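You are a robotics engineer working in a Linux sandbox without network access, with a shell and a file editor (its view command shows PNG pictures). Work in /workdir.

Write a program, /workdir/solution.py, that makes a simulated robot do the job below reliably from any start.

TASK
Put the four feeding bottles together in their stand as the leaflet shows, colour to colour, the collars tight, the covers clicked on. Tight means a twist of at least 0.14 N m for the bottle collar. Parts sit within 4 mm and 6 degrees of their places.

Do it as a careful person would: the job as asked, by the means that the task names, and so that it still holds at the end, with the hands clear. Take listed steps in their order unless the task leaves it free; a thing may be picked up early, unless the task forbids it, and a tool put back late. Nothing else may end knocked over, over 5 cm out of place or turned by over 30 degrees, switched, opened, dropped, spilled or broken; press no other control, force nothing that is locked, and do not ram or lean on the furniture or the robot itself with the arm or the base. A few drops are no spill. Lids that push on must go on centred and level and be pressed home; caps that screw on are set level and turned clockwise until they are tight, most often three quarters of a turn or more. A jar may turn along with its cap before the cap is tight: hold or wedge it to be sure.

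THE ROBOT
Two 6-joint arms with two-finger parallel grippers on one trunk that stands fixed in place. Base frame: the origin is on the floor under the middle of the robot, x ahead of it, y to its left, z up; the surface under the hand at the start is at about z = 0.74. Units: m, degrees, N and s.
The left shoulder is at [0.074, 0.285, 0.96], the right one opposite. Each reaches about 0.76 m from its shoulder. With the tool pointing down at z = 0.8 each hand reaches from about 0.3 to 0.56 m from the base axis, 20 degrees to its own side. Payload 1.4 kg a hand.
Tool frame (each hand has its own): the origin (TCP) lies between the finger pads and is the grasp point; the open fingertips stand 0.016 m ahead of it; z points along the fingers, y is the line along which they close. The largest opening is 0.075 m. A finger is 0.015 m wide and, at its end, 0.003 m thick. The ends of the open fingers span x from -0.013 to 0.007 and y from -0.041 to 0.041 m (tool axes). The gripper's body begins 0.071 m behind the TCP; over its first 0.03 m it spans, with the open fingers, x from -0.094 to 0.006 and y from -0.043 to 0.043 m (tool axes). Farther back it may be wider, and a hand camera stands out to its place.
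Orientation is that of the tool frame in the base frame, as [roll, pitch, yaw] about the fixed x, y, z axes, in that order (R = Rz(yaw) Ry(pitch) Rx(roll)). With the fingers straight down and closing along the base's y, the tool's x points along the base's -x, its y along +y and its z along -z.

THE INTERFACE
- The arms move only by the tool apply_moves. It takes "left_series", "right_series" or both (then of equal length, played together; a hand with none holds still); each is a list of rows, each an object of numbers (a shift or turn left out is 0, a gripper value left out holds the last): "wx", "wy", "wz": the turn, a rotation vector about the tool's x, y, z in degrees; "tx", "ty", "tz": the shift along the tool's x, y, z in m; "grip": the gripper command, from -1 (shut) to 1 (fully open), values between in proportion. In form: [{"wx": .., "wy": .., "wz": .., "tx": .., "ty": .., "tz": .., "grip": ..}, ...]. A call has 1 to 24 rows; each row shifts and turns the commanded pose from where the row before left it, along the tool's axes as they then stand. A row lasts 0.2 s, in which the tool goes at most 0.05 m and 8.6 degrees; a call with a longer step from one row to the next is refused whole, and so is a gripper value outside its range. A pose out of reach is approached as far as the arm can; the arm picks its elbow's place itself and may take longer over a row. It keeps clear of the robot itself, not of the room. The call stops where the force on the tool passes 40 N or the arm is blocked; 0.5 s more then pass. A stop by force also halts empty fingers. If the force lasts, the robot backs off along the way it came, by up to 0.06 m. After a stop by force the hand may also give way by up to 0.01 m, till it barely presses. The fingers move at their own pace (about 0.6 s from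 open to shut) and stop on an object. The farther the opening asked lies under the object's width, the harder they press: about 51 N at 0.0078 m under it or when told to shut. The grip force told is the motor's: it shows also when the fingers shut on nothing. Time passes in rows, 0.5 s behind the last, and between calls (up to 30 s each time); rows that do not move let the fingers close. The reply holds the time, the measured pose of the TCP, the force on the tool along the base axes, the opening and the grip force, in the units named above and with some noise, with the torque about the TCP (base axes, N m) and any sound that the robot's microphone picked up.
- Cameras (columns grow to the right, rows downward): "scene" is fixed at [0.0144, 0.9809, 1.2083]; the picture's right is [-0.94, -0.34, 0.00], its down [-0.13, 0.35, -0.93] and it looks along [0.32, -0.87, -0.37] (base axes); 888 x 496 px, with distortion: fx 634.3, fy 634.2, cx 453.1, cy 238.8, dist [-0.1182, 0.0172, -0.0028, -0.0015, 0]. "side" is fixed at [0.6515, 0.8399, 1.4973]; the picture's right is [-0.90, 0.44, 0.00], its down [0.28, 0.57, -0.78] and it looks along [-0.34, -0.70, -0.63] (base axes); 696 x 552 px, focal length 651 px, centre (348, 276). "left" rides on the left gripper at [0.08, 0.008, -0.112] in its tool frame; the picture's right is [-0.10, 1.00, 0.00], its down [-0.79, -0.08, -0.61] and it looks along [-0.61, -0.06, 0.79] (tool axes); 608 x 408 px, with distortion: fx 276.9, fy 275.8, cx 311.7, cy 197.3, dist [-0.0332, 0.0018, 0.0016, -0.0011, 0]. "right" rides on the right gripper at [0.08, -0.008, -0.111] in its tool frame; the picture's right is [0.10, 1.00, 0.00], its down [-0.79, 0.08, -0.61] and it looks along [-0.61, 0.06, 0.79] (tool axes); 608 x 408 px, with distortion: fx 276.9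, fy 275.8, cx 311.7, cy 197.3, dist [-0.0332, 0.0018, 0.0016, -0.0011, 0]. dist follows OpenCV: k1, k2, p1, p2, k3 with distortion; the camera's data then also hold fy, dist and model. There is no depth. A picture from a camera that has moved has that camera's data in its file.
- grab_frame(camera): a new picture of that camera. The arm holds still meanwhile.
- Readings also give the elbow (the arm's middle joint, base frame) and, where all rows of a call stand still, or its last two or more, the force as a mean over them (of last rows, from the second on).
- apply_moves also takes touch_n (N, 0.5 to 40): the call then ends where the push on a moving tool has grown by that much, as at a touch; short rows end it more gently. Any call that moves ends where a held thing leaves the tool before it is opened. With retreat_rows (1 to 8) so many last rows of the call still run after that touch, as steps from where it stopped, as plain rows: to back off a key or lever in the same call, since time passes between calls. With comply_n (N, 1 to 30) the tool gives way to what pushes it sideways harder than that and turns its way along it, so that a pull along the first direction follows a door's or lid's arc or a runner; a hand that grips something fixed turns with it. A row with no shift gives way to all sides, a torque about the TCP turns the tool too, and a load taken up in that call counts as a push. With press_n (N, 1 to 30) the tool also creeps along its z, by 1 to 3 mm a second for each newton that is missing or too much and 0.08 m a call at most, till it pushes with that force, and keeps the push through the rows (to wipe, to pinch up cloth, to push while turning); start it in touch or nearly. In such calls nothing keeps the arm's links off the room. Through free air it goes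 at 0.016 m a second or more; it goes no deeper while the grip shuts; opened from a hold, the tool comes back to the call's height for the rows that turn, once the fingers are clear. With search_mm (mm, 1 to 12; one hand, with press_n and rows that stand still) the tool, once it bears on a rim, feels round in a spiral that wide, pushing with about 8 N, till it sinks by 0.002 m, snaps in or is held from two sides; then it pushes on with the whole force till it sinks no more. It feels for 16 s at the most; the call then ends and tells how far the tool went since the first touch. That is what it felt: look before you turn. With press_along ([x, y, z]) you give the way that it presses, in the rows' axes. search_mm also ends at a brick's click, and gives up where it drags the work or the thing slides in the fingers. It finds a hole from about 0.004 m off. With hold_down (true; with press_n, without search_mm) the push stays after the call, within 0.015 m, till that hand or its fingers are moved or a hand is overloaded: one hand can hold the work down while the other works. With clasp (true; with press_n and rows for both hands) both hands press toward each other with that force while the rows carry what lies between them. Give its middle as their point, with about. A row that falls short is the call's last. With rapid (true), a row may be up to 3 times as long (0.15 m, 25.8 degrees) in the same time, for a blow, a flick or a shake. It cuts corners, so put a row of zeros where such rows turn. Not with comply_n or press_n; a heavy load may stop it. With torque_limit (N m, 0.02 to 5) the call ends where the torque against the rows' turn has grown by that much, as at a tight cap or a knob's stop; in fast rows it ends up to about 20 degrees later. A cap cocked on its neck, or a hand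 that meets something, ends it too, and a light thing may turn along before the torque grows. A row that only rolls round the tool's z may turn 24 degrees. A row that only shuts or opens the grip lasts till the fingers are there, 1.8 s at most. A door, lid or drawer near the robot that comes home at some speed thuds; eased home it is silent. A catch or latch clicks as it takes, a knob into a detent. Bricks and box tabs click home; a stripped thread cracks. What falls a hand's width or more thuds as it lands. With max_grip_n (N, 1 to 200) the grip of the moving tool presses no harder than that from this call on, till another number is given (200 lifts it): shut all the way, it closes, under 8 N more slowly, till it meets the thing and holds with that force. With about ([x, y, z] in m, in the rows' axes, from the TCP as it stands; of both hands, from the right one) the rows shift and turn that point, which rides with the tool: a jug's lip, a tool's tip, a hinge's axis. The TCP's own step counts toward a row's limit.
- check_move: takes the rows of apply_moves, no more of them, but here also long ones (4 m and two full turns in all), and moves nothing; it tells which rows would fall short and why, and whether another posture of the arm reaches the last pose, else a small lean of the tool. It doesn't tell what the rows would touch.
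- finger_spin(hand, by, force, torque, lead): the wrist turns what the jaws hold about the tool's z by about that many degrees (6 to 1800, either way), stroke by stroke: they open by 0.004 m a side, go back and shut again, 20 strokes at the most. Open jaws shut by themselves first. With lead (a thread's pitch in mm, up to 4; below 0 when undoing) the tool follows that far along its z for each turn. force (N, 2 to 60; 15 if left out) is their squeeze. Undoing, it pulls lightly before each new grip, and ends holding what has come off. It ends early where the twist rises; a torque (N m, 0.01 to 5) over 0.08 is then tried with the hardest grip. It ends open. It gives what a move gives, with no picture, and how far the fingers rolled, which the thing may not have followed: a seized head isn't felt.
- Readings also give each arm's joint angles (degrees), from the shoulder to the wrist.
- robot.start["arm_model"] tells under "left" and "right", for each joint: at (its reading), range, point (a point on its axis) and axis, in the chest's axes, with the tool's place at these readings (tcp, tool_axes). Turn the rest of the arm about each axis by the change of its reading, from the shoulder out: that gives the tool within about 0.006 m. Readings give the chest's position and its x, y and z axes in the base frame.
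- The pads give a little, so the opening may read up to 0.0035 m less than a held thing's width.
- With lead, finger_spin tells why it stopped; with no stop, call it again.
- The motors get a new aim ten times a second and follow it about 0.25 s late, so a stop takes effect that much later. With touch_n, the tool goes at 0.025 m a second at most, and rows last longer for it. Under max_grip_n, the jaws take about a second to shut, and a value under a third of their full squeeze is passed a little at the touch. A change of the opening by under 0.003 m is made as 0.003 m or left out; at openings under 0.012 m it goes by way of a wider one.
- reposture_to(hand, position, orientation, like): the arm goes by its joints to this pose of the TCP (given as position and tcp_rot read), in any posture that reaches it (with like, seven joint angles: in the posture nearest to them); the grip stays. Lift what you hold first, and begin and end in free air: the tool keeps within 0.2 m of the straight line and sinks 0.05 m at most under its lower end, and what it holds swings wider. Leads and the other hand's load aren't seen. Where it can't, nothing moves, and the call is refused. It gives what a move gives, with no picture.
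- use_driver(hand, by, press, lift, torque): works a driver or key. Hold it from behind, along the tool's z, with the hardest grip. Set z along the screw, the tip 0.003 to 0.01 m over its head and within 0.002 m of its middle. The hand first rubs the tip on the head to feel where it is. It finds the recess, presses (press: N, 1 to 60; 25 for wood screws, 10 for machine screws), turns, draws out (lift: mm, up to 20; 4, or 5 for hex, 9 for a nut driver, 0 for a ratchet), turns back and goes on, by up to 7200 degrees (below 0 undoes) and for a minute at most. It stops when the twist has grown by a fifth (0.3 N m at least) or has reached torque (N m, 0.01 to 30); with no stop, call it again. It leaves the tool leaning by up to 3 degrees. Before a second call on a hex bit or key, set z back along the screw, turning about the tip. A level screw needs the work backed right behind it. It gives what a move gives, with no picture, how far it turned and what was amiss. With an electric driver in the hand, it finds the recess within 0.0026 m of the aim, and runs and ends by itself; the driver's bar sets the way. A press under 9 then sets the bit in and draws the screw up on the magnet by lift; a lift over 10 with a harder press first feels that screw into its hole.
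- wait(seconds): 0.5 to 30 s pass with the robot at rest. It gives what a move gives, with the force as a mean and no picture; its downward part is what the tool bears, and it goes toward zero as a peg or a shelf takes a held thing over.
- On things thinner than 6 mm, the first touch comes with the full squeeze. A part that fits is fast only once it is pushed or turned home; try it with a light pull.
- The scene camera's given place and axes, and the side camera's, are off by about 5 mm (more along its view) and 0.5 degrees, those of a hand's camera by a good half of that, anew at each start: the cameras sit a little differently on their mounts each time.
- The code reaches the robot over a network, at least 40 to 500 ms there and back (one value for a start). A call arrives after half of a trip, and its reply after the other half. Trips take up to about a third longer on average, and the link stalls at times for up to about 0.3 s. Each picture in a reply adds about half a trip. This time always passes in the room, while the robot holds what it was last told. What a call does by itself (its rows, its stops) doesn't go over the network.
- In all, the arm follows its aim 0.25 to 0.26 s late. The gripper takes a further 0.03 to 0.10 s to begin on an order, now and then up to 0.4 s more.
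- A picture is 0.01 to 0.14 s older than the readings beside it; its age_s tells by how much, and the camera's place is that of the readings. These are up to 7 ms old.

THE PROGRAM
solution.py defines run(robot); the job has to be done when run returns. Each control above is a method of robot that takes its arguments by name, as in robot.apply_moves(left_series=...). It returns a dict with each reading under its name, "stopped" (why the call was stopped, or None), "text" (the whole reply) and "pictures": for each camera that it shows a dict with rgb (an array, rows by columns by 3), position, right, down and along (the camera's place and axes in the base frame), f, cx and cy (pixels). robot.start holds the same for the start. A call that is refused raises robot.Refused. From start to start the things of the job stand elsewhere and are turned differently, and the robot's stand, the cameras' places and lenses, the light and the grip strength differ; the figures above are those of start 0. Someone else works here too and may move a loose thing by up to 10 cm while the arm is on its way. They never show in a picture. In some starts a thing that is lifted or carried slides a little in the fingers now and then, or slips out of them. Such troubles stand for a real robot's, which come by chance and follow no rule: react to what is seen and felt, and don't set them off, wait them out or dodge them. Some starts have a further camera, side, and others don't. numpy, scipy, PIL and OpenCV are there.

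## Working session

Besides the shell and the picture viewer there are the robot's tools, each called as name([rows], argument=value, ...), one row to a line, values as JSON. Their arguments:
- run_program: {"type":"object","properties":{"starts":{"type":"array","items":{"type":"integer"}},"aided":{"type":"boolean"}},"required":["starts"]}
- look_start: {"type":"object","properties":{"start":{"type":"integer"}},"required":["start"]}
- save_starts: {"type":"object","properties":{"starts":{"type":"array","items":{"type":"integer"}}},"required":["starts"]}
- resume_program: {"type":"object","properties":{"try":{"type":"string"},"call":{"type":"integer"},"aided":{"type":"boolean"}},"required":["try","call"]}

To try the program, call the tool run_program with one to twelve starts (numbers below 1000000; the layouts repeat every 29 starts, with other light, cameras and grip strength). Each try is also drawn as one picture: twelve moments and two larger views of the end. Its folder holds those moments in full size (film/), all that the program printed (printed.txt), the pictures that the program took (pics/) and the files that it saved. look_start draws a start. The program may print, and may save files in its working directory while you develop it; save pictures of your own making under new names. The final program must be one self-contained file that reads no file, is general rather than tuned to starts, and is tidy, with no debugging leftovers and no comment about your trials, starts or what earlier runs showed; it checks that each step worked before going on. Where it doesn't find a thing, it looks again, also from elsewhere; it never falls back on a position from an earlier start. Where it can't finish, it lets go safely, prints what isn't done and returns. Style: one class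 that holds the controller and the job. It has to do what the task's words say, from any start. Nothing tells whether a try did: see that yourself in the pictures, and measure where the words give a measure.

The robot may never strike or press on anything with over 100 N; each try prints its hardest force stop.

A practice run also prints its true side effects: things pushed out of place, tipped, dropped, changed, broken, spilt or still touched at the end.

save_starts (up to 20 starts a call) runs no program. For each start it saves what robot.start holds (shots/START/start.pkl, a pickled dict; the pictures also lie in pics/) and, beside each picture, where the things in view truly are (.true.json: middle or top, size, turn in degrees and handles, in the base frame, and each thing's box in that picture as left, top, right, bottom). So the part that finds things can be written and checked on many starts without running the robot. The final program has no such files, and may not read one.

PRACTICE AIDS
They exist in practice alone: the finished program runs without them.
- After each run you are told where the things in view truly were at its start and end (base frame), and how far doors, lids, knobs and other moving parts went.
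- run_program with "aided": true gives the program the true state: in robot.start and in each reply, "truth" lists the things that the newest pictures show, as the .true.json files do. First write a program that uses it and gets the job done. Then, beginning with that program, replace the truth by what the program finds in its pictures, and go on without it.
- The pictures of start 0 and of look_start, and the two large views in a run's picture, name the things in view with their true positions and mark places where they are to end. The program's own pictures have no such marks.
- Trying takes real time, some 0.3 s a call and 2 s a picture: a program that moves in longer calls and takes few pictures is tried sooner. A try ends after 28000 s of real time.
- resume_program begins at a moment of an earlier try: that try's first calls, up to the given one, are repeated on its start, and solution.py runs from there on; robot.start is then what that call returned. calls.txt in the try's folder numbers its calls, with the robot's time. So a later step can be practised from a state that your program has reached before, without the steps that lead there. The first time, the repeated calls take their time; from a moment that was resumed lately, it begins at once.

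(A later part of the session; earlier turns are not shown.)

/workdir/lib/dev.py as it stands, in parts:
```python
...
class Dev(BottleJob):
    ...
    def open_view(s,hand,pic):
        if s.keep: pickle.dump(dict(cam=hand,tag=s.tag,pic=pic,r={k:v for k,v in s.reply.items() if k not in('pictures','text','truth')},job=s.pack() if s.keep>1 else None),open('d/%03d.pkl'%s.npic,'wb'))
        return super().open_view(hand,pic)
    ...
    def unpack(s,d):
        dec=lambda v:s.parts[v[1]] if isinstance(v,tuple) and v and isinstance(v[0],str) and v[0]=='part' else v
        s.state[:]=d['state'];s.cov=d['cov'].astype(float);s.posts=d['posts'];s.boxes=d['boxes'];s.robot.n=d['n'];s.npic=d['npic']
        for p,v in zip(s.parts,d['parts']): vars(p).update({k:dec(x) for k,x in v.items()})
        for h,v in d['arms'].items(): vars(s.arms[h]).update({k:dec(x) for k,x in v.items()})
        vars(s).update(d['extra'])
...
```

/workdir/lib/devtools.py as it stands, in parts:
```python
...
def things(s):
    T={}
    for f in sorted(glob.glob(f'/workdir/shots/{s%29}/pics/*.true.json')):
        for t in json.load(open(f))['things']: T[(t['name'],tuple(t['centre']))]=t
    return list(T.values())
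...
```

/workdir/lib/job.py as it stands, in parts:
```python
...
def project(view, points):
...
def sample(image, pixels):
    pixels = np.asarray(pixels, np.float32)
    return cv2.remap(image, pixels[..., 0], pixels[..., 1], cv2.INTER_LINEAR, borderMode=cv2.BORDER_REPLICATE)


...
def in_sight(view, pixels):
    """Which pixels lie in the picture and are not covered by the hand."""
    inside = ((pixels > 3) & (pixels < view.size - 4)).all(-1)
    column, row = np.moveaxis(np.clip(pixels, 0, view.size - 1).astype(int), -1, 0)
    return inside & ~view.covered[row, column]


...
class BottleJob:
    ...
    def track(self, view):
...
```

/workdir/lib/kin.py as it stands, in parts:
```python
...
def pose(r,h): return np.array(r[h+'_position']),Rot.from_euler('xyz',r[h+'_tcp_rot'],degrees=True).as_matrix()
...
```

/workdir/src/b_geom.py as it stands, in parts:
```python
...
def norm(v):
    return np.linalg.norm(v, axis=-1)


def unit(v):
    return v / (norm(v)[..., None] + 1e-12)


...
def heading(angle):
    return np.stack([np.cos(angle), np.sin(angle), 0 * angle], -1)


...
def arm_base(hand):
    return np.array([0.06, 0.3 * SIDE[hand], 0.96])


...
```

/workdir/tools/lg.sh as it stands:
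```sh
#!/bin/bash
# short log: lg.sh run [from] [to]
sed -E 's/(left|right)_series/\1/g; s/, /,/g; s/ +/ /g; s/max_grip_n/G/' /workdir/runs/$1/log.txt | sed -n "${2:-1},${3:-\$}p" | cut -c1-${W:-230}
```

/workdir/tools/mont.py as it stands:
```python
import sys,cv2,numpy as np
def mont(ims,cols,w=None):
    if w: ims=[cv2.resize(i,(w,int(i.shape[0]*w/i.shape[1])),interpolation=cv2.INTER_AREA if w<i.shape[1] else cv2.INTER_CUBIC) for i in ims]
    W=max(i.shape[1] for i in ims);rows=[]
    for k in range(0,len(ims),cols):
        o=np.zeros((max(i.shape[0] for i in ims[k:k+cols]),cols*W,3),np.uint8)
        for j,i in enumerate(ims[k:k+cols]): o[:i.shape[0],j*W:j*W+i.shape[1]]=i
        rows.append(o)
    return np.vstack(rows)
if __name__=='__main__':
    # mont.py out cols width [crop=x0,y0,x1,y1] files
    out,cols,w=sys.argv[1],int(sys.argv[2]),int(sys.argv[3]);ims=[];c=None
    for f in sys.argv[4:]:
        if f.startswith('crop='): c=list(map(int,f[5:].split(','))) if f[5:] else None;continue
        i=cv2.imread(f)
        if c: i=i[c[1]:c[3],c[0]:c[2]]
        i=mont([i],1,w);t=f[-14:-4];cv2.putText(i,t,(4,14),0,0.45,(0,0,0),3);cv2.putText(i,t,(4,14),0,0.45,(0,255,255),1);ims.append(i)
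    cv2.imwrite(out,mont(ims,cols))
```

resume_program(try="020_start0", call=371, aided=true)

```text
start 0: the program ran to its end; ended at 534 s after 33 calls; force stops 0; side effects: none; picture: runs/022_start0/film.png
truly, at the start (base frame, m): bottle stand middle [0.485, 0.007, 0.758], turned 92.0 degrees; feeding bottle middle [0.377, 0.393, 0.802], turned 113.0 degrees; vent tube middle [0.35, 0.144, 0.751], turned 105.0 degrees; latex teat middle [0.261, -0.043, 0.76], turned -26.0 degrees; feeding bottle middle [0.267, 0.358, 0.802], turned 8.0 degrees; vent tube middle [0.261, 0.285, 0.755], turned -76.0 degrees; latex teat middle [0.266, -0.214, 0.76], turned -95.0 degrees; feeding bottle middle [0.33, 0.531, 0.802], turned 142.0 degrees; vent tube middle [0.315, 0.022, 0.751], turned -99.0 degrees; latex teat middle [0.255, -0.343, 0.76], turned -34.0 degrees; feeding bottle middle [0.578, 0.316, 0.802], turned 16.0 degrees; vent tube middle [0.218, 0.085, 0.751], turned -172.0 degrees; latex teat middle [0.429, -0.444, 0.76], turned -121.0 degrees; bottle collar middle [0.461, -0.371, 0.75], turned 150.0 degrees; teat cover middle [0.522, -0.462, 0.765], turned -146.0 degrees; bottle collar middle [0.592, -0.362, 0.75], turned -1.0 degrees
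truly, at the end (base frame, m): bottle stand middle [0.485, 0.007, 0.758], turned 92.0 degrees; feeding bottle middle [0.377, 0.393, 0.802], turned 113.0 degrees; vent tube middle [0.477, 0.141, 0.831], turned -176.0 degrees; latex teat middle [0.478, 0.142, 0.894], turned 94.0 degrees; feeding bottle middle [0.267, 0.358, 0.802], turned 8.0 degrees; vent tube middle [0.261, 0.285, 0.755], turned -76.0 degrees; latex teat middle [0.266, -0.214, 0.76], turned -95.0 degrees; feeding bottle middle [0.33, 0.531, 0.802], turned 142.0 degrees; vent tube middle [0.315, 0.022, 0.751], turned -99.0 degrees; latex teat middle [0.255, -0.343, 0.76], turned -34.0 degrees; feeding bottle middle [0.477, 0.142, 0.81], turned 77.0 degrees; vent tube middle [0.218, 0.085, 0.751], turned -172.0 degrees; latex teat middle [0.429, -0.444, 0.76], turned -121.0 degrees; bottle collar middle [0.461, -0.371, 0.75], turned 150.0 degrees; teat cover middle [0.522, -0.462, 0.765], turned -146.0 degrees; bottle collar middle [0.592, -0.362, 0.75], turned -1.0 degrees
```

```bash
cd /workdir; W=400 tools/lg.sh 022_start0 8 | grep -v '^miss\|left=1 \[' | sed -E 's/\[0\.[0-9][^F]*F/F/; s/dev \[.*miss/miss/; s/ T\[[^]]*\]//' | tr '\n' ' ' | sed 's/ #/\n#/g; s/  */ /g' | cut -c1-330
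```

```text
#375 494.3 right=3 F[-4.8,-5.7,-0.2] g48.1/20 miss [-1.71 -2.61 -0. ] at 0 [ 1.71 2.61 10. ] [-0.73 -0.93 99.99] 
#376 495.4 right=1 G=200 F[-0.2,-0.7,-0.6] g66.0/0 released at [487.62 151.4 870.06] [-0.73 -0.93 99.99] 
#377 496.7 right=3 F[0.7,2.1,0.0] g66.0/0 look 113
#378 right botp83 botb77 boty88 botg67 venp73 colg100 covg55 SHOW cover [485.71 148.19 869.54] [ 8.14 13.92 98.69] match 0.56 sd [ 0.97 1.17 0.58 13.44 17.27 0. ] SHOW collar [485.44 148.4 859.27] [ 0.53 0.74 100. ] match 1.0 sd [0.65 0.66 0.12 4.77 5.52 0. ] SHOW bottle [486.24 148.6 748.55] [ -0.15 -0.17 100. ] match 0.68 sd [
#379 502.4 right=22 F[1.6,-2.2,2.2] g66.0/0 
#380 506.1 left=1 G=20 F[0.5,-0.4,-0.1] g0.0/39 
#381 510.0 left=15 F[7.6,-2.8,3.5] g0.0/39 look 114
#382 left rinp96 rinb91 riny95 ring72 botg53 colg36 covy100 covg49 SHOW cover [483.49 145.1 871.33] [ 5.99 9.63 99.36] match 0.49 sd [0.64 0.64 0.22 6.5 7.8 0. ] SHOW collar [485.46 148.29 859.3 ] [ 0.6 0.85 99.99] match 0.36 sd [0.62 0.63 0.12 4.76 5.51 0. ] 
#383 511.9 left=3 F[2.5,-0.3,0.8] g0.0/40 CHECKPOINT press 386 
#387 515.6 left=2 F[1.8,-1.2,4.5] g0.0/40 miss [ 0.18 -0.41 0.49] 
#388 516.6 left=2 F[2.4,-0.7,7.8] g0.0/40 miss [ 0.27 -0.91 1.38] 
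#389 517.7 left=2 F[0.5,-0.7,9.9] g0.0/39 miss [ 0.65 -0.73 1.76] 
#390 518.8 left=2 F[0.9,-1.1,12.1] g0.0/39 miss [ 0.39 -1.38 2.18] 
#391 519.9 left=2 F[-1.8,0.1,13.3] g0.0/40 miss [ 0.55 -1.37 2.52] 
#392 521.2 left=2 F[0.2,-0.1,15.7] g0.0/40 miss [ 1.92 -1.9 3.35] 
#393 522.2 left=2 F[0.3,0.0,17.2] g0.0/40 heard: snap heard=snap miss [ 0.51 -2.48 3.94] 
#394 523.3 left=2 F[1.4,-0.5,19.9] g0.0/39 miss [ 0.69 -2.58 4.32] 
#395 524.4 left=2 F[0.7,-0.5,23.7] g0.0/39 miss [ 1.09 -3.05 5.4 ] 
#396 525.5 left=2 F[-0.4,0.1,25.1] g0.0/39 miss [ 2.12 -3.31 6.7 ] 
#397 526.6 left=2 F[-0.9,0.0,27.0] g0.0/40 miss [ 2.12 -3.89 8.16] 
#398 527.6 left=2 F[-0.5,-1.3,22.9] g0.0/39 miss [ 1.21 -2.5 5.31] 
#399 528.7 left=2 F[-1.5,-0.4,16.2] g0.0/39 miss [ 0.74 -2.67 4.17] 
#400 529.8 left=2 F[-2.9,0.6,9.9] g0.0/39 miss [ 0.41 -1.81 3.27] 
#401 530.9 left=2 F[-0.4,0.5,4.6] g0.0/39 miss [ 0.79 -1.44 2.16] 
#402 532.0 left=2 F[0.3,1.2,-0.7] g0.0/39 miss [ 1.75 -0.17 1.02] 
#403 533.3 left=3 F[-7.9,3.1,-4.7] g0.0/40 look 115
#404 left rinp96 rinb88 riny98 ring76 botg54 covy100 covg53 SHOW cover [483.87 146.82 870.56] [ 6.39 6.03 99.61] match 0.54 sd [ 1.02 0.71 1.32 15.59 10.83 1.26] SHOW collar [485.44 148.42 859.28] [ 0.59 0.85 99.99] match 0.0 sd [0.61 0.62 0.12 4.76 5.51 0. ] 
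```

```bash
cd /workdir; df -h . | tail -1; du -sh runs; cat > tools/top.py <<'EOF'
import sys;sys.path.insert(0,'/workdir/lib');sys.path.insert(0,'/workdir/tools')
from dev import *
from mont import mont
R=[]
for s in range(29):
    t=[t for t in things(s) if 'stand' in t['name']][0];c=np.array(t['centre']);d=heading(t['yaw']*DEG)
    r=[min(norm((c+k*d-arm_base(h))[:2]) for h in SIDE) for k in(-.135,-.045,.045,.135)];R.append('%d:%.0f/%d'%(s,max(r)*1e3,t['yaw']))
print(*R)
os.chdir('/tmp');ims=[]
def load(s,run='006'):
    class Rb: start=pickle.load(open(f'/workdir/shots/{s%29}/start.pkl','rb'))
    J=Dev(Rb());J.keep=0;J.unpack(pickle.load(open(f'/workdir/runs/{run}_start{s}/ck_survey.pkl','rb')));V=[]
    for f in sorted(glob.glob(f'/workdir/runs/{run}_start{s}/d/*.pkl')):
        d=pickle.load(open(f,'rb'));J.reply=d['r'];v=J.open_view(d['cam'],d['pic']);J.track(v);V.append(v)
    return J,V
for s in range(10):
    J,V=load(s);x,y=np.meshgrid(np.arange(1.0,.1,-.005),np.arange(.8,-.8,-.005),indexing='ij');P=np.stack([x,y,0*x+TABLE+.004],-1)
    tot=np.zeros(x.shape+(3,));n=np.zeros(x.shape)+.3
    for v in V:
        px=project(v,P);ok=in_sight(v,px)&(unit(P-v.pose[:3,3])@v.pose[:3,2]>.5);n+=ok
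        tot[...,2]+=ok*sample(v.paint['white'],px);tot[...,1]+=ok*sample(v.paint['mint'],px);tot[...,0]+=ok*.3
    ims.append((255*tot/n[...,None]).astype(np.uint8))
cv2.imwrite('/workdir/v/a.jpg',mont(ims,4))
EOF
python3 tools/top.py
```

```text
/dev/vda        252G  2.6G   79G   4% /
816M	runs
0:501/92 1:470/-90 2:515/-83 3:481/-88 4:507/85 5:502/-89 6:591/-91 7:510/-90 8:545/-91 9:446/-90 10:445/-88 11:502/-90 12:556/88 13:445/-92 14:477/-79 15:445/-94 16:493/-92 17:488/-90 18:482/-94 19:463/-86 20:463/-90 21:509/-91 22:477/-90 23:505/-90 24:476/-91 25:446/-90 26:506/122 27:473/-89 28:464/-90
```

View /workdir/v/a.jpg

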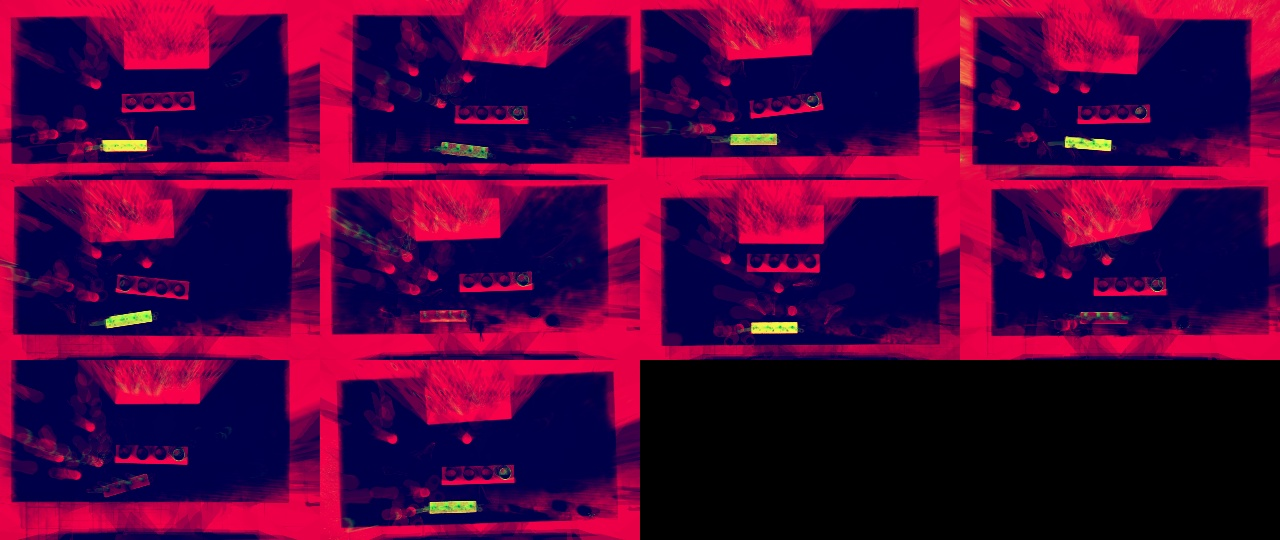

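```bash
cd /workdir; ls; wc -l src/*.py lib/*.py tools/*; cat tools/build.sh; cat src/a_head.py
```

```text
cal1.pkl
cal2.pkl
cal_0.pkl
cal_3.pkl
cal_8.pkl
lib
pics
runs
shots
solution.py
src
start0
tools
v
    93 src/a_head.py
   162 src/b_geom.py
   161 src/c_vis.py
   305 src/d_see.py
   175 src/e_move.py
    20 src/f_survey.py
    67 src/g_plan.py
    66 lib/dev.py
    39 lib/devtools.py
    59 lib/exp.py
   983 lib/job.py
    29 lib/kin.py
    45 lib/mot.py
   105 lib/vis.py
     2 tools/build.sh
    69 tools/bundle.py
    95 tools/calib.py
     9 tools/dm.py
     2 tools/ed.py
    42 tools/geo.py
    37 tools/kerr.py
    24 tools/kerr2.py
    22 tools/kerr3.py
     3 tools/lg.sh
    18 tools/mont.py
    15 tools/replay.py
     7 tools/stiff.py
    23 tools/top.py
    19 tools/truth.py
     5 tools/up.py
  2701 total
#!/bin/bash
cat /workdir/src/[a-z]_*.py > /workdir/lib/job.py
"""Puts four feeding bottles together in their stand.

Every part is a turned shape. The hand cameras find the parts by colour and outline, and one Kalman
filter keeps their poses together with the errors of the arms' readings. Each part is then picked
up, measured in the fingers, fitted and checked, in the order of the leaflet.
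"""
from types import SimpleNamespace as Record

import cv2
import numpy as np
from scipy.spatial.transform import Rotation

DEG = np.pi / 180
UP = np.array([0.0, 0.0, 1.0])
TABLE = 0.74

# The robot. Joint angles are counted so that both arms have the same equations.
SIDE = {"left": 1, "right": -1}
LINKS = np.array([0.264, 0.2522, 0.0741])
SHOULDER_OFFSET = 0.02
ELBOW_STRAIGHT = 13.76 * DEG
WRIST_TO_TCP = np.array([0.0443, 0.0, 0.166])
JOINT_LOW = np.array([-125, -80, 34, -86, -80, -117]) * DEG
JOINT_HIGH = np.array([125, 110, 165, 87, 80, 117]) * DEG
JOINT_GIVE = np.array([0, 0.05, 0.1, 0.5, 1.5, 0]) * DEG  # per N m of the arm's own weight
FULL_GAP = 0.075
PINCH = np.array([0.002, 0.0, 0.009])  # the middle of the fingers' ends
# Cuts through a finger: z, least x, greatest x and thickness, in the tool frame.
FINGER = np.array([[15, -3, 7.5, 2], [8, -7, 7.5, 3], [0, -13, 7.5, 3.5], [-14, -25, 8, 6.5],
                   [-28, -35, 8, 13], [-47, -50, 8, 22], [-62, -92, 8, 23]]) / 1000
# Balls (x, y, z, radius) that fill the gripper's body, the wrist and the camera.
HAND = np.array([[x, y, -85, 17] for x in (-79, -56, -32, -9) for y in (-28, 0, 28)]
                + [[-44, 0, -120, 36], [-44, 0, -160, 36], [-90, 0, -165, 38], [5, 0, -140, 14],
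                   [30, 0, -135, 12], [55, 0, -130, 12], [85, 0, -118, 23]]) / 1000

# An arm's share of the filter's state, with the spread expected of each entry.
BASE_SHIFT, BASE_TURN, OFFSET, DRIFT = slice(0, 3), slice(3, 6), slice(6, 12), slice(12, 18)
GIVE, MOUNT_SHIFT, MOUNT_TURN = slice(18, 20), slice(20, 23), slice(23, 26)
ARM_SPREAD = np.r_[0.012, 0.005, 0.006, np.array([0.4, 0.8, 0.4, 0.4, 0.6, 0.7, 3.5, 3, 3]) * DEG,
                   np.array([0.05, 0.05, 0.07, 0.12, 0.12, 0.1]) * DEG, 0.3, 0.3,
                   0.003, 0.003, 0.004, np.full(3, 0.3 * DEG)]
ARM_SIZE = len(ARM_SPREAD)

# The parts: profiles (radius, height) in mm, and the circles that show on them.
COLOURS = ("pink", "blue", "yellow", "green")
PROFILES = {kind: np.array([(0, points[0][1])] + points + [(0, points[-1][1])]) / 1000 for kind, points in {
    "ring": [(30.6, 6.5), (31.1, 35.7)],
    "bottle": [(20.4, 0), (25.1, 4.5), (25.3, 39.4), (25.3, 93.5), (17.5, 109), (18.5, 113.2),
               (17.9, 122.8), (17.3, 123.6)],
    "vent": [(4.4, 0), (4.6, 63), (13.4, 75.3), (13.5, 88.8), (17.1, 89.2), (17.3, 91.4),
             (11.3, 91.8), (7.2, 97.5)],
    "teat": [(16.7, 0), (17.4, 2.1), (14.6, 2.6), (13.6, 14.4), (11.6, 18.9), (10, 21.5), (6.4, 27),
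             (5.2, 37.5), (2.4, 40)],
    "collar": [(23.8, 0), (24.1, 10.3), (22.5, 13.9), (20, 21.1)],
    "cover": [(24.7, 0), (24.6, 23.6), (21.6, 37.5), (17, 49.1), (13.7, 50.9)],
}.items()}
RIM, HOLE, LABEL_FOOT, LABEL_TOP = range(4)
LABEL = (0.0394, 0.0935)
CIRCLES = {"collar": [(0.0138, 0.021, HOLE)],
           "bottle": [(0.0253, LABEL[0], LABEL_FOOT), (0.0253, LABEL[1], LABEL_TOP)]}
# Hue from and to, saturation from and to, least chroma, least brightness.
PAINTS = {"pink": (305, 350, 0.22, 2, 22, 0), "blue": (198, 235, 0.52, 2, 22, 0),
          "yellow": (29, 68, 0.33, 2, 48, 0), "green": (100, 156, 0.33, 2, 20, 0),
          "pale blue": (186, 224, 0.11, 0.56, 14, 65), "mint": (135, 186, 0.07, 0.38, 10, 70)}
PAINTED_MIDDLE = {"ring": 0.022, "bottle": 0.066, "vent": 0.064, "teat": 0.014, "collar": 0.01, "cover": 0.025}
# How far a part's axis leans from upright when it rests on the table; the usual way comes first.
RESTING_TILTS = {"ring": [0], "bottle": [0, 90], "vent": [82], "teat": [0, 109], "collar": [0, 180, 100],
                 "cover": [0, 180, 97]}
# Cylinders (radius, from height, to height) that enclose each part.
HULLS = {kind: np.array(cylinders) / 1000 for kind, cylinders in {
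    "ring": [(31, 0, 36)], "bottle": [(25.3, 0, 102), (20, 102, 124)],
    "vent": [(4.6, 0, 66), (13.5, 68, 97), (17.3, 89, 92)], "teat": [(17.4, 0, 3), (14.5, 3, 20), (8, 20, 40)],
    "collar": [(24, 0, 21)], "cover": [(24.7, 0, 30), (22.5, 30, 51)], "post": [(10, 0, 45)]}.items()}
# How each part is handled: where along its axis it is gripped, its width there, the opening to come with,
# the grip force, the best angle between its axis and the tool, and the height to come down from.
HANDLING = {
    "bottle": Record(height=0.083, width=0.050, opening=0.068, force=30, lean=15, drop=0.05),
    "vent": Record(height=0.090, width=0.034, opening=0.047, force=20, lean=65, drop=0.105),
    "teat": Record(height=0.012, width=0.028, opening=0.046, force=6, lean=15, drop=0.03),
    "collar": Record(height=0.011, width=0.048, opening=0.064, force=25, lean=10, drop=0.058),
    "cover": Record(height=0.020, width=0.049, opening=0.066, force=20, lean=10, drop=0.05),
}
LEANS = np.arange(-180, 180, 5) * DEG
SPINS = np.arange(0, 360, 10) * DEG
STANDOFF = 0.065

# The left hand's views of the table, mirrored for the right: x and y looked at, azimuth, tilt, distance.
SURVEY = [(0.42, 0.05, -70, 5, 0.39), (0.40, -0.10, -75, 20, 0.42), (0.26, 0.12, -90, 0, 0.38),
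          (0.40, 0.30, -90, 0, 0.39), (0.56, 0.15, -25, 25, 0.42), (0.62, 0.10, -30, 42, 0.48),
          (0.58, 0.42, 10, 22, 0.42), (0.34, 0.42, 25, 0, 0.39), (0.40, 0.58, 85, 15, 0.42),
          (0.40, 0.36, 90, 5, 0.39), (0.36, 0.22, 55, 2, 0.37), (0.33, -0.02, -95, 32, 0.42)]
DETOUR = 1.5
RESTING_COST = 0.8
```

```bash
cd /workdir; cat src/b_geom.py src/c_vis.py
```

```text
# ---------------------------------------------------------------- geometry

def norm(v):
    return np.linalg.norm(v, axis=-1)


def unit(v):
    return v / (norm(v)[..., None] + 1e-12)


def ramp(x, low, high):
    return np.clip((x - low) / (high - low), 0, 1)


def heading(angle):
    return np.stack([np.cos(angle), np.sin(angle), 0 * angle], -1)


def turn(axis, angle):
    """Rotation matrices about the coordinate axis of that number."""
    i, j = (axis + 1) % 3, (axis + 2) % 3
    rot = np.zeros(np.shape(angle) + (3, 3))
    rot[..., axis, axis] = 1
    rot[..., i, i] = rot[..., j, j] = np.cos(angle)
    rot[..., j, i] = np.sin(angle)
    rot[..., i, j] = -rot[..., j, i]
    return rot


def rotation(vector):
    return Rotation.from_rotvec(np.array(vector)).as_matrix()


def rotation_vector(rot):
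    return Rotation.from_matrix(rot).as_rotvec()


def axes_round(axis):
    """A rotation matrix whose z is the given axis and whose y is level, or nearly."""
    y = unit(np.cross(axis, UP if abs(axis[2]) < 0.9 else [1, 0, 0]))
    return np.stack([np.cross(y, axis), y, axis], 1)


def swing_onto(axis, goal):
    """The least rotation that takes one direction to another."""
    return rotation(unit(np.cross(axis, goal)) * angle_between(axis, goal))


def angle_between(one, other):
    return np.arctan2(norm(np.cross(one, other)), one @ other)


def make_pose(position, rot):
    pose = np.zeros(np.broadcast_shapes(np.shape(position)[:-1], np.shape(rot)[:-2]) + (4, 4))
    pose[..., :3, :3], pose[..., :3, 3], pose[..., 3, 3] = rot, position, 1
    return pose


def shifted(pose, shift):
    return make_pose(pose[..., :3, 3] + shift, pose[..., :3, :3])


def between(start, end, share):
    """Poses on the straight way from one pose to another."""
    swing = rotation_vector(end[:3, :3] @ start[:3, :3].T)
    return make_pose(start[:3, 3] + share * (end - start)[:3, 3], rotation(share * swing) @ start[:3, :3])


def steps_between(start, end, shift, swing):
    """Poses that lead straight to the end, in steps no longer than this shift and this turn."""
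    angle = norm(rotation_vector(end[:3, :3] @ start[:3, :3].T))
    count = int(max(norm((end - start)[:3, 3]) / shift, angle / swing)) + 1
    return between(start, end, np.arange(1, count + 1)[:, None] / count)


def carry(pose, points):
    """Points given in a frame, expressed outside it."""
    return points @ np.swapaxes(pose[..., :3, :3], -1, -2) + pose[..., None, :3, 3]


def outside_by(beyond):
    """The distance from a box-like shape, given how far a point lies beyond each pair of its faces."""
    return norm(np.maximum(beyond, 0)) + np.minimum(beyond.max(-1), 0)


def tool_pose(position, azimuth, tilt, roll=0):
    """The tool pointing down, tilted towards an azimuth and rolled about its z (degrees)."""
    return make_pose(position, turn(2, azimuth * DEG) @ turn(1, np.pi - tilt * DEG) @ turn(2, roll * DEG))


# ---------------------------------------------------------------- kinematics

def arm_base(hand):
    return np.array([0.06, 0.3 * SIDE[hand], 0.96])


def forward(q):
    """Shoulder, elbow, forearm's end and wrist, and the tool's pose, all from the arm's base."""
    swing = turn(2, q[..., 0])
    lean = np.cumsum(q[..., 1:4], -1) - [0, ELBOW_STRAIGHT, 0]
    links = LINKS[:, None] * np.stack([np.sin(lean), 0 * lean, np.cos(lean)], -1)
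    points = np.cumsum(np.concatenate([0 * links[..., :1, :], links], -2), -2) + [SHOULDER_OFFSET, 0, 0]
    points = points @ np.swapaxes(swing, -1, -2)
    rot = swing @ turn(1, lean[..., 2]) @ turn(0, q[..., 4]) @ turn(2, q[..., 5])
    return points, make_pose(points[..., 3, :] + rot @ WRIST_TO_TCP, rot)


def inverse(pose):
    """Joint angles for a tool pose given from the arm's base; out of reach, the elbow is straight."""
    wrist = pose[..., :3, 3] - pose[..., :3, :3] @ WRIST_TO_TCP
    swing = np.arctan2(wrist[..., 1], wrist[..., 0])
    rot = turn(2, -swing) @ pose[..., :3, :3]
    pitch = np.arctan2(rot[..., 0, 2], rot[..., 2, 2]) % (2 * np.pi)
    out = norm(wrist[..., :2]) - SHOULDER_OFFSET - LINKS[2] * np.sin(pitch)
    up = wrist[..., 2] - LINKS[2] * np.cos(pitch)
    upper, fore = LINKS[:2]
    bend = np.arccos(np.clip((out ** 2 + up ** 2 - upper ** 2 - fore ** 2) / (2 * upper * fore), -1, 1))
    lift = np.arctan2(out, up) - np.arctan2(fore * np.sin(bend), upper + fore * np.cos(bend))
    elbow = bend + ELBOW_STRAIGHT
    return np.stack([swing, lift, elbow, pitch - lift - elbow, -np.arcsin(np.clip(rot[..., 1, 2], -1, 1)),
                     np.arctan2(rot[..., 1, 0], rot[..., 1, 1])], -1)


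def joint_errors(state, q):
    """True minus read joint angles: fixed offsets, a drift, and the give under the arm's weight."""
    points, tool = forward(q)
    wrist, along = points[..., 3:, :], tool[..., None, :3, 2]
    centres = np.concatenate([(points[..., :3, :] + points[..., 1:, :]) / 2, wrist + 0.065 * along], -2)
    weights = 9.8 * np.array([1.5, 1.0, 0.45, 1.1])
    across = heading(q[..., 0] + np.pi / 2)
    axes = [across] * 3 + [(tool[..., :3, :3] @ turn(2, -q[..., 5]))[..., 0]]
    sag = np.zeros(np.shape(q))
    for k, axis in enumerate(axes):
        moment = np.cross(UP, weights[k:] @ (centres[..., k:, :] - points[..., k:k + 1, :]))
        sag[..., k + 1] = JOINT_GIVE[k + 1] * (axis * moment).sum(-1)
    errors = state[..., OFFSET] + state[..., DRIFT] + sag
    errors[..., 3:5] += state[..., GIVE] * sag[..., 3:5]
    return errors


def true_base(hand, state):
    return make_pose(arm_base(hand) + state[..., BASE_SHIFT], rotation(state[..., BASE_TURN]))


def true_arm(hand, state, q):
    """Where the arm's joints and its tool truly are when the joints read q."""
    points, tool = forward(q + joint_errors(state, q + state[..., OFFSET]))
    base = true_base(hand, state)
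    return carry(base, points), base @ tool


def joints_for(hand, state, pose):
    """The joint readings at which the tool truly has that pose."""
    q = inverse(np.linalg.inv(true_base(hand, state)) @ pose)
    return q - joint_errors(state, q - joint_errors(state, q) + state[OFFSET])


def read_pose(reply, hand):
    rot = Rotation.from_euler("xyz", reply[hand + "_tcp_rot"], degrees=True).as_matrix()
    return make_pose(np.array(reply[hand + "_position"]) - arm_base(hand), rot)


# ---------------------------------------------------------------- pictures

def camera_pose(picture):
    axes = np.stack([picture["right"], picture["down"], picture["along"]], 1)
    return make_pose(np.array(picture["position"]), Rotation.from_matrix(axes).as_matrix())


def make_view(picture):
    """A picture with its lens, and for each paint a map of how well the pixels agree with it."""
    rgb = np.asarray(picture["rgb"], np.float32)
    hue, saturation, value = cv2.split(cv2.cvtColor(cv2.GaussianBlur(rgb, (0, 0), 0.7), cv2.COLOR_RGB2HSV))
    paint = {"white": ramp(saturation, 0.3, 0.17) * ramp(value, 75, 115)}
    for name, (hue0, hue1, sat0, sat1, chroma, bright) in PAINTS.items():
        soft = 3
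        paint[name] = (ramp(hue, hue0 - soft, hue0 + soft) * ramp(hue, hue1 + soft, hue1 - soft)
                       * ramp(saturation, sat0 * 0.8, sat0 * 1.2) * ramp(saturation, sat1 * 1.15, sat1 * 0.85)
                       * ramp(saturation * value, chroma * 0.7, chroma * 1.3)
                       * ramp(value, bright * 0.8 - 1, bright * 1.2))
    return Record(rgb=rgb, paint=paint, size=np.array(rgb.shape[1::-1]), pose=camera_pose(picture),
                  focal=np.array([picture["f"], picture.get("fy", picture["f"])]),
                  centre=np.array([picture["cx"], picture["cy"]]) - 0.5,
                  lens=np.array(picture.get("dist", [0] * 5), float))


def project(view, points):
    local = (points - view.pose[:3, 3]) @ view.pose[:3, :3]
    x, y = np.moveaxis(np.clip(local[..., :2] / np.maximum(local[..., 2:], 1e-3), -2, 2), -1, 0)
    k1, k2, p1, p2, k3 = view.lens
    r2 = np.minimum(x * x + y * y, 2.5)
    gain = 1 + r2 * (k1 + r2 * (k2 + r2 * k3))
    return view.centre + view.focal * np.stack([x * gain + 2 * p1 * x * y + p2 * (r2 + 2 * x * x),
                                                y * gain + p1 * (r2 + 2 * y * y) + 2 * p2 * x * y], -1)


def pixel_slopes(view, points):
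    """How the points' pixels change as the points move."""
    steps = project(view, points[..., None, :] + 1e-5 * np.eye(3)) - project(view, points)[..., None, :]
    return np.swapaxes(steps, -1, -2) / 1e-5


def rays(view, pixels):
    flat = ((np.reshape(pixels, (-1, 1, 2)) - view.centre) / view.focal).astype(float)
    flat = cv2.undistortPoints(flat, np.eye(3), view.lens)[:, 0]
    return unit(np.c_[flat, np.ones(len(flat))]) @ view.pose[:3, :3].T


def at_height(view, pixel, height):
    """The point of that height which a pixel shows."""
    eye, ray = view.pose[:3, 3], rays(view, pixel)[0]
    return eye + ray * (height - eye[2]) / min(ray[2], -0.05)


def sample(image, pixels):
    pixels = np.asarray(pixels, np.float32)
    return cv2.remap(image, pixels[..., 0], pixels[..., 1], cv2.INTER_LINEAR, borderMode=cv2.BORDER_REPLICATE)


def ray_hits(kind, foot, axis, eye, directions):
    """How far along each ray a part's surface lies; infinite where the ray misses it."""
    profile = PROFILES[kind]
    (r0, h0), (r1, h1) = profile[:-1].T, profile[1:].T + [[0], [1e-6]]
    height, climb = (eye - foot) @ axis, (directions @ axis)[:, None] + 1e-9
    origin, sideways = eye - foot - height * axis, directions - climb * axis
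    a, b = (sideways ** 2).sum(1)[:, None], (sideways @ origin)[:, None]
    start, span = (h0 - height) / climb, (h1 - h0) / climb
    square = a * span ** 2 - (r1 - r0) ** 2 + 1e-18
    linear = (a * start + b) * span - r0 * (r1 - r0)
    root = linear ** 2 - square * (a * start ** 2 + 2 * b * start + origin @ origin - r0 ** 2)
    share = (np.multiply.outer([-1, 1], np.sqrt(np.maximum(root, 0))) - linear) / square
    distance = start + share * span
    return np.where((root >= 0) & (share >= 0) & (share <= 1) & (distance > 0), distance, np.inf).min((0, 2))


def subset(record, keep):
    return Record(**{name: values[keep] for name, values in vars(record).items()})


def outline(view, kind, foot, axis, spacing=3.0):
    """Points along a part's outline and circles as the view would show them, with outward normals."""
    profile, axes, eye = PROFILES[kind], axes_round(axis), view.pose[:3, 3]
    local = (eye - foot) @ axes
    step = spacing * max(0.08, norm(local - profile[-1, 1] * UP / 2)) / view.focal[0]
    rows = []
    for radius, height, mark in [(*corner, RIM) for corner in profile[1:-1]] + CIRCLES.get(kind, []):
        angles = np.arange(0, 2 * np.pi, min(step / radius, 0.8))
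        rows.append(np.c_[angles, np.tile([radius, height, 0, 0, mark], (len(angles), 1))])
    for low, high in zip(profile[1:-2], profile[2:-1]):
        slope = high - low
        grazing = (low[0] * slope[1] - (low[1] - local[2]) * slope[0]) / (slope[1] * norm(local[:2]) + 1e-12)
        if abs(grazing) < 1:
            count = max(1, int(norm(slope) / step))
            along = low + np.outer((np.arange(count) + 0.5) / count, slope)
            for angle in np.arctan2(local[1], local[0]) + np.arccos(grazing) * np.array([-1, 1]):
                rows.append(np.c_[np.full(count, angle), along, np.tile([*slope, RIM], (count, 1))])
    angle, radius, height, widen, rise, mark = np.concatenate(rows).T[..., None]
    radial = heading(angle[:, 0]) @ axes.T
    points = foot + radius * radial + height * axis
    tangent = np.where(rise > 0, widen * radial + rise * axis, np.cross(axis, radial))
    ray, distance = unit(points - eye), norm(points - eye)
    normal = unit(np.cross(tangent, ray))
    one, other = (ray_hits(kind, foot, axis, eye, unit(ray + sign * 0.15 / view.focal[0] * normal))
                  for sign in (1, -1))
    outward = np.select([mark == HOLE, mark == LABEL_FOOT], [-radial, -axis], axis)
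    mark, height = mark[:, 0], height[:, 0]
    normal *= np.where(mark == RIM, np.where(np.isinf(one), 1, -1), np.sign((normal * outward).sum(1)))[:, None]
    facing = np.abs(np.maximum(one, other) - distance) < 0.002
    shown = np.where(mark == RIM, np.isinf(one) != np.isinf(other), facing)
    slopes = pixel_slopes(view, points)
    across = unit(np.einsum("nij,nj->ni", slopes, tangent)[:, ::-1] * [1, -1])
    across *= np.sign(np.einsum("ni,nij,nj->n", across, slopes, normal))[:, None]
    pixels = project(view, points)
    line = Record(points=points, pixels=pixels, across=across, slopes=np.einsum("ni,nij->nj", across, slopes),
                  mark=mark, distance=distance,
                  painted=(kind != "bottle") | ((height >= LABEL[0]) & (height <= LABEL[1])))
    return subset(line, shown & (ray @ view.pose[:3, 2] > 0.3))


def in_sight(view, pixels):
    """Which pixels lie in the picture and are not covered by the hand."""
    inside = ((pixels > 3) & (pixels < view.size - 4)).all(-1)
    column, row = np.moveaxis(np.clip(pixels, 0, view.size - 1).astype(int), -1, 0)
    return inside & ~view.covered[row, column]


def find_edges(view, line, colour, reach):
    """Searches across an outline for the edge of that paint: offsets in pixels and their weights."""
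    steps = np.arange(-reach - 3, reach + 3.01, 0.5)
    pixels = line.pixels[:, None] + steps[:, None] * line.across[:, None]
    paint, rgb = sample(view.paint[colour], pixels), sample(view.rgb, pixels)
    if not line.painted.all():
        paint[~line.painted] = sample(view.paint["white"], pixels[~line.painted])
    lit = paint * rgb.max(2)
    lit = np.minimum(1, 1.5 * (lit / (lit.max(1, keepdims=True) + 10)) ** 2)
    paint = np.where((line.mark == HOLE)[:, None], lit, paint)
    count, rows = len(steps) - 12, np.arange(len(pixels))
    fall = sum(paint[:, 6 - k:6 - k + count] - paint[:, 6 + k:6 + k + count] for k in range(2, 6)) / 4
    rough = (fall * (1 - 0.3 * (steps[6:-6] / reach) ** 2)).argmax(1) + 6
    change = (rgb[rows, rough - 4] + rgb[rows, rough - 5] - rgb[rows, rough + 4] - rgb[rows, rough + 5]) / 2
    level = np.einsum("nsc,nc->ns", rgb, unit(change))
    drop = np.pad(level[:, :-4] + level[:, 1:-3] - level[:, 3:-1] - level[:, 4:], ((0, 0), (2, 2)))
    peak = rough - 3 + drop[rows[:, None], rough[:, None] + np.arange(-3, 4)].argmax(1)
    before, top, after = (drop[rows, peak + k] for k in (-1, 0, 1))
    offset = steps[peak] + 0.25 * np.clip((before - after) / np.minimum(before - 2 * top + after, -1e-6), -1, 1)
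    offset += 0.4 * (change.sum(1) < 0)  # a bright background bleeds into the part
    found = (fall[rows, rough - 6] > 0.35) & (norm(change) > 18) & (top >= np.maximum(before, after))
    return offset, found * np.clip(norm(change) / 60, 0, 1)


def best_shift(paint, line, window):
    """The shift, up to a window of pixels, at which an outline best encloses paint, and how well it does."""
    line = subset(line, line.painted & (line.mark != HOLE))
    line = subset(line, slice(None, None, len(line.mark) // 60 + 1))
    size = 2 * window + 1
    total = np.zeros((size, size), np.float32)
    for sign in (1, -1):
        for pixel in line.pixels - sign * 2 * line.across:
            total += sign * cv2.getRectSubPix(paint, (size, size), tuple(pixel))
    row, column = np.unravel_index(total.argmax(), total.shape)
    return np.array([column, row]) - window, total.max() / max(len(line.mark), 8)
```

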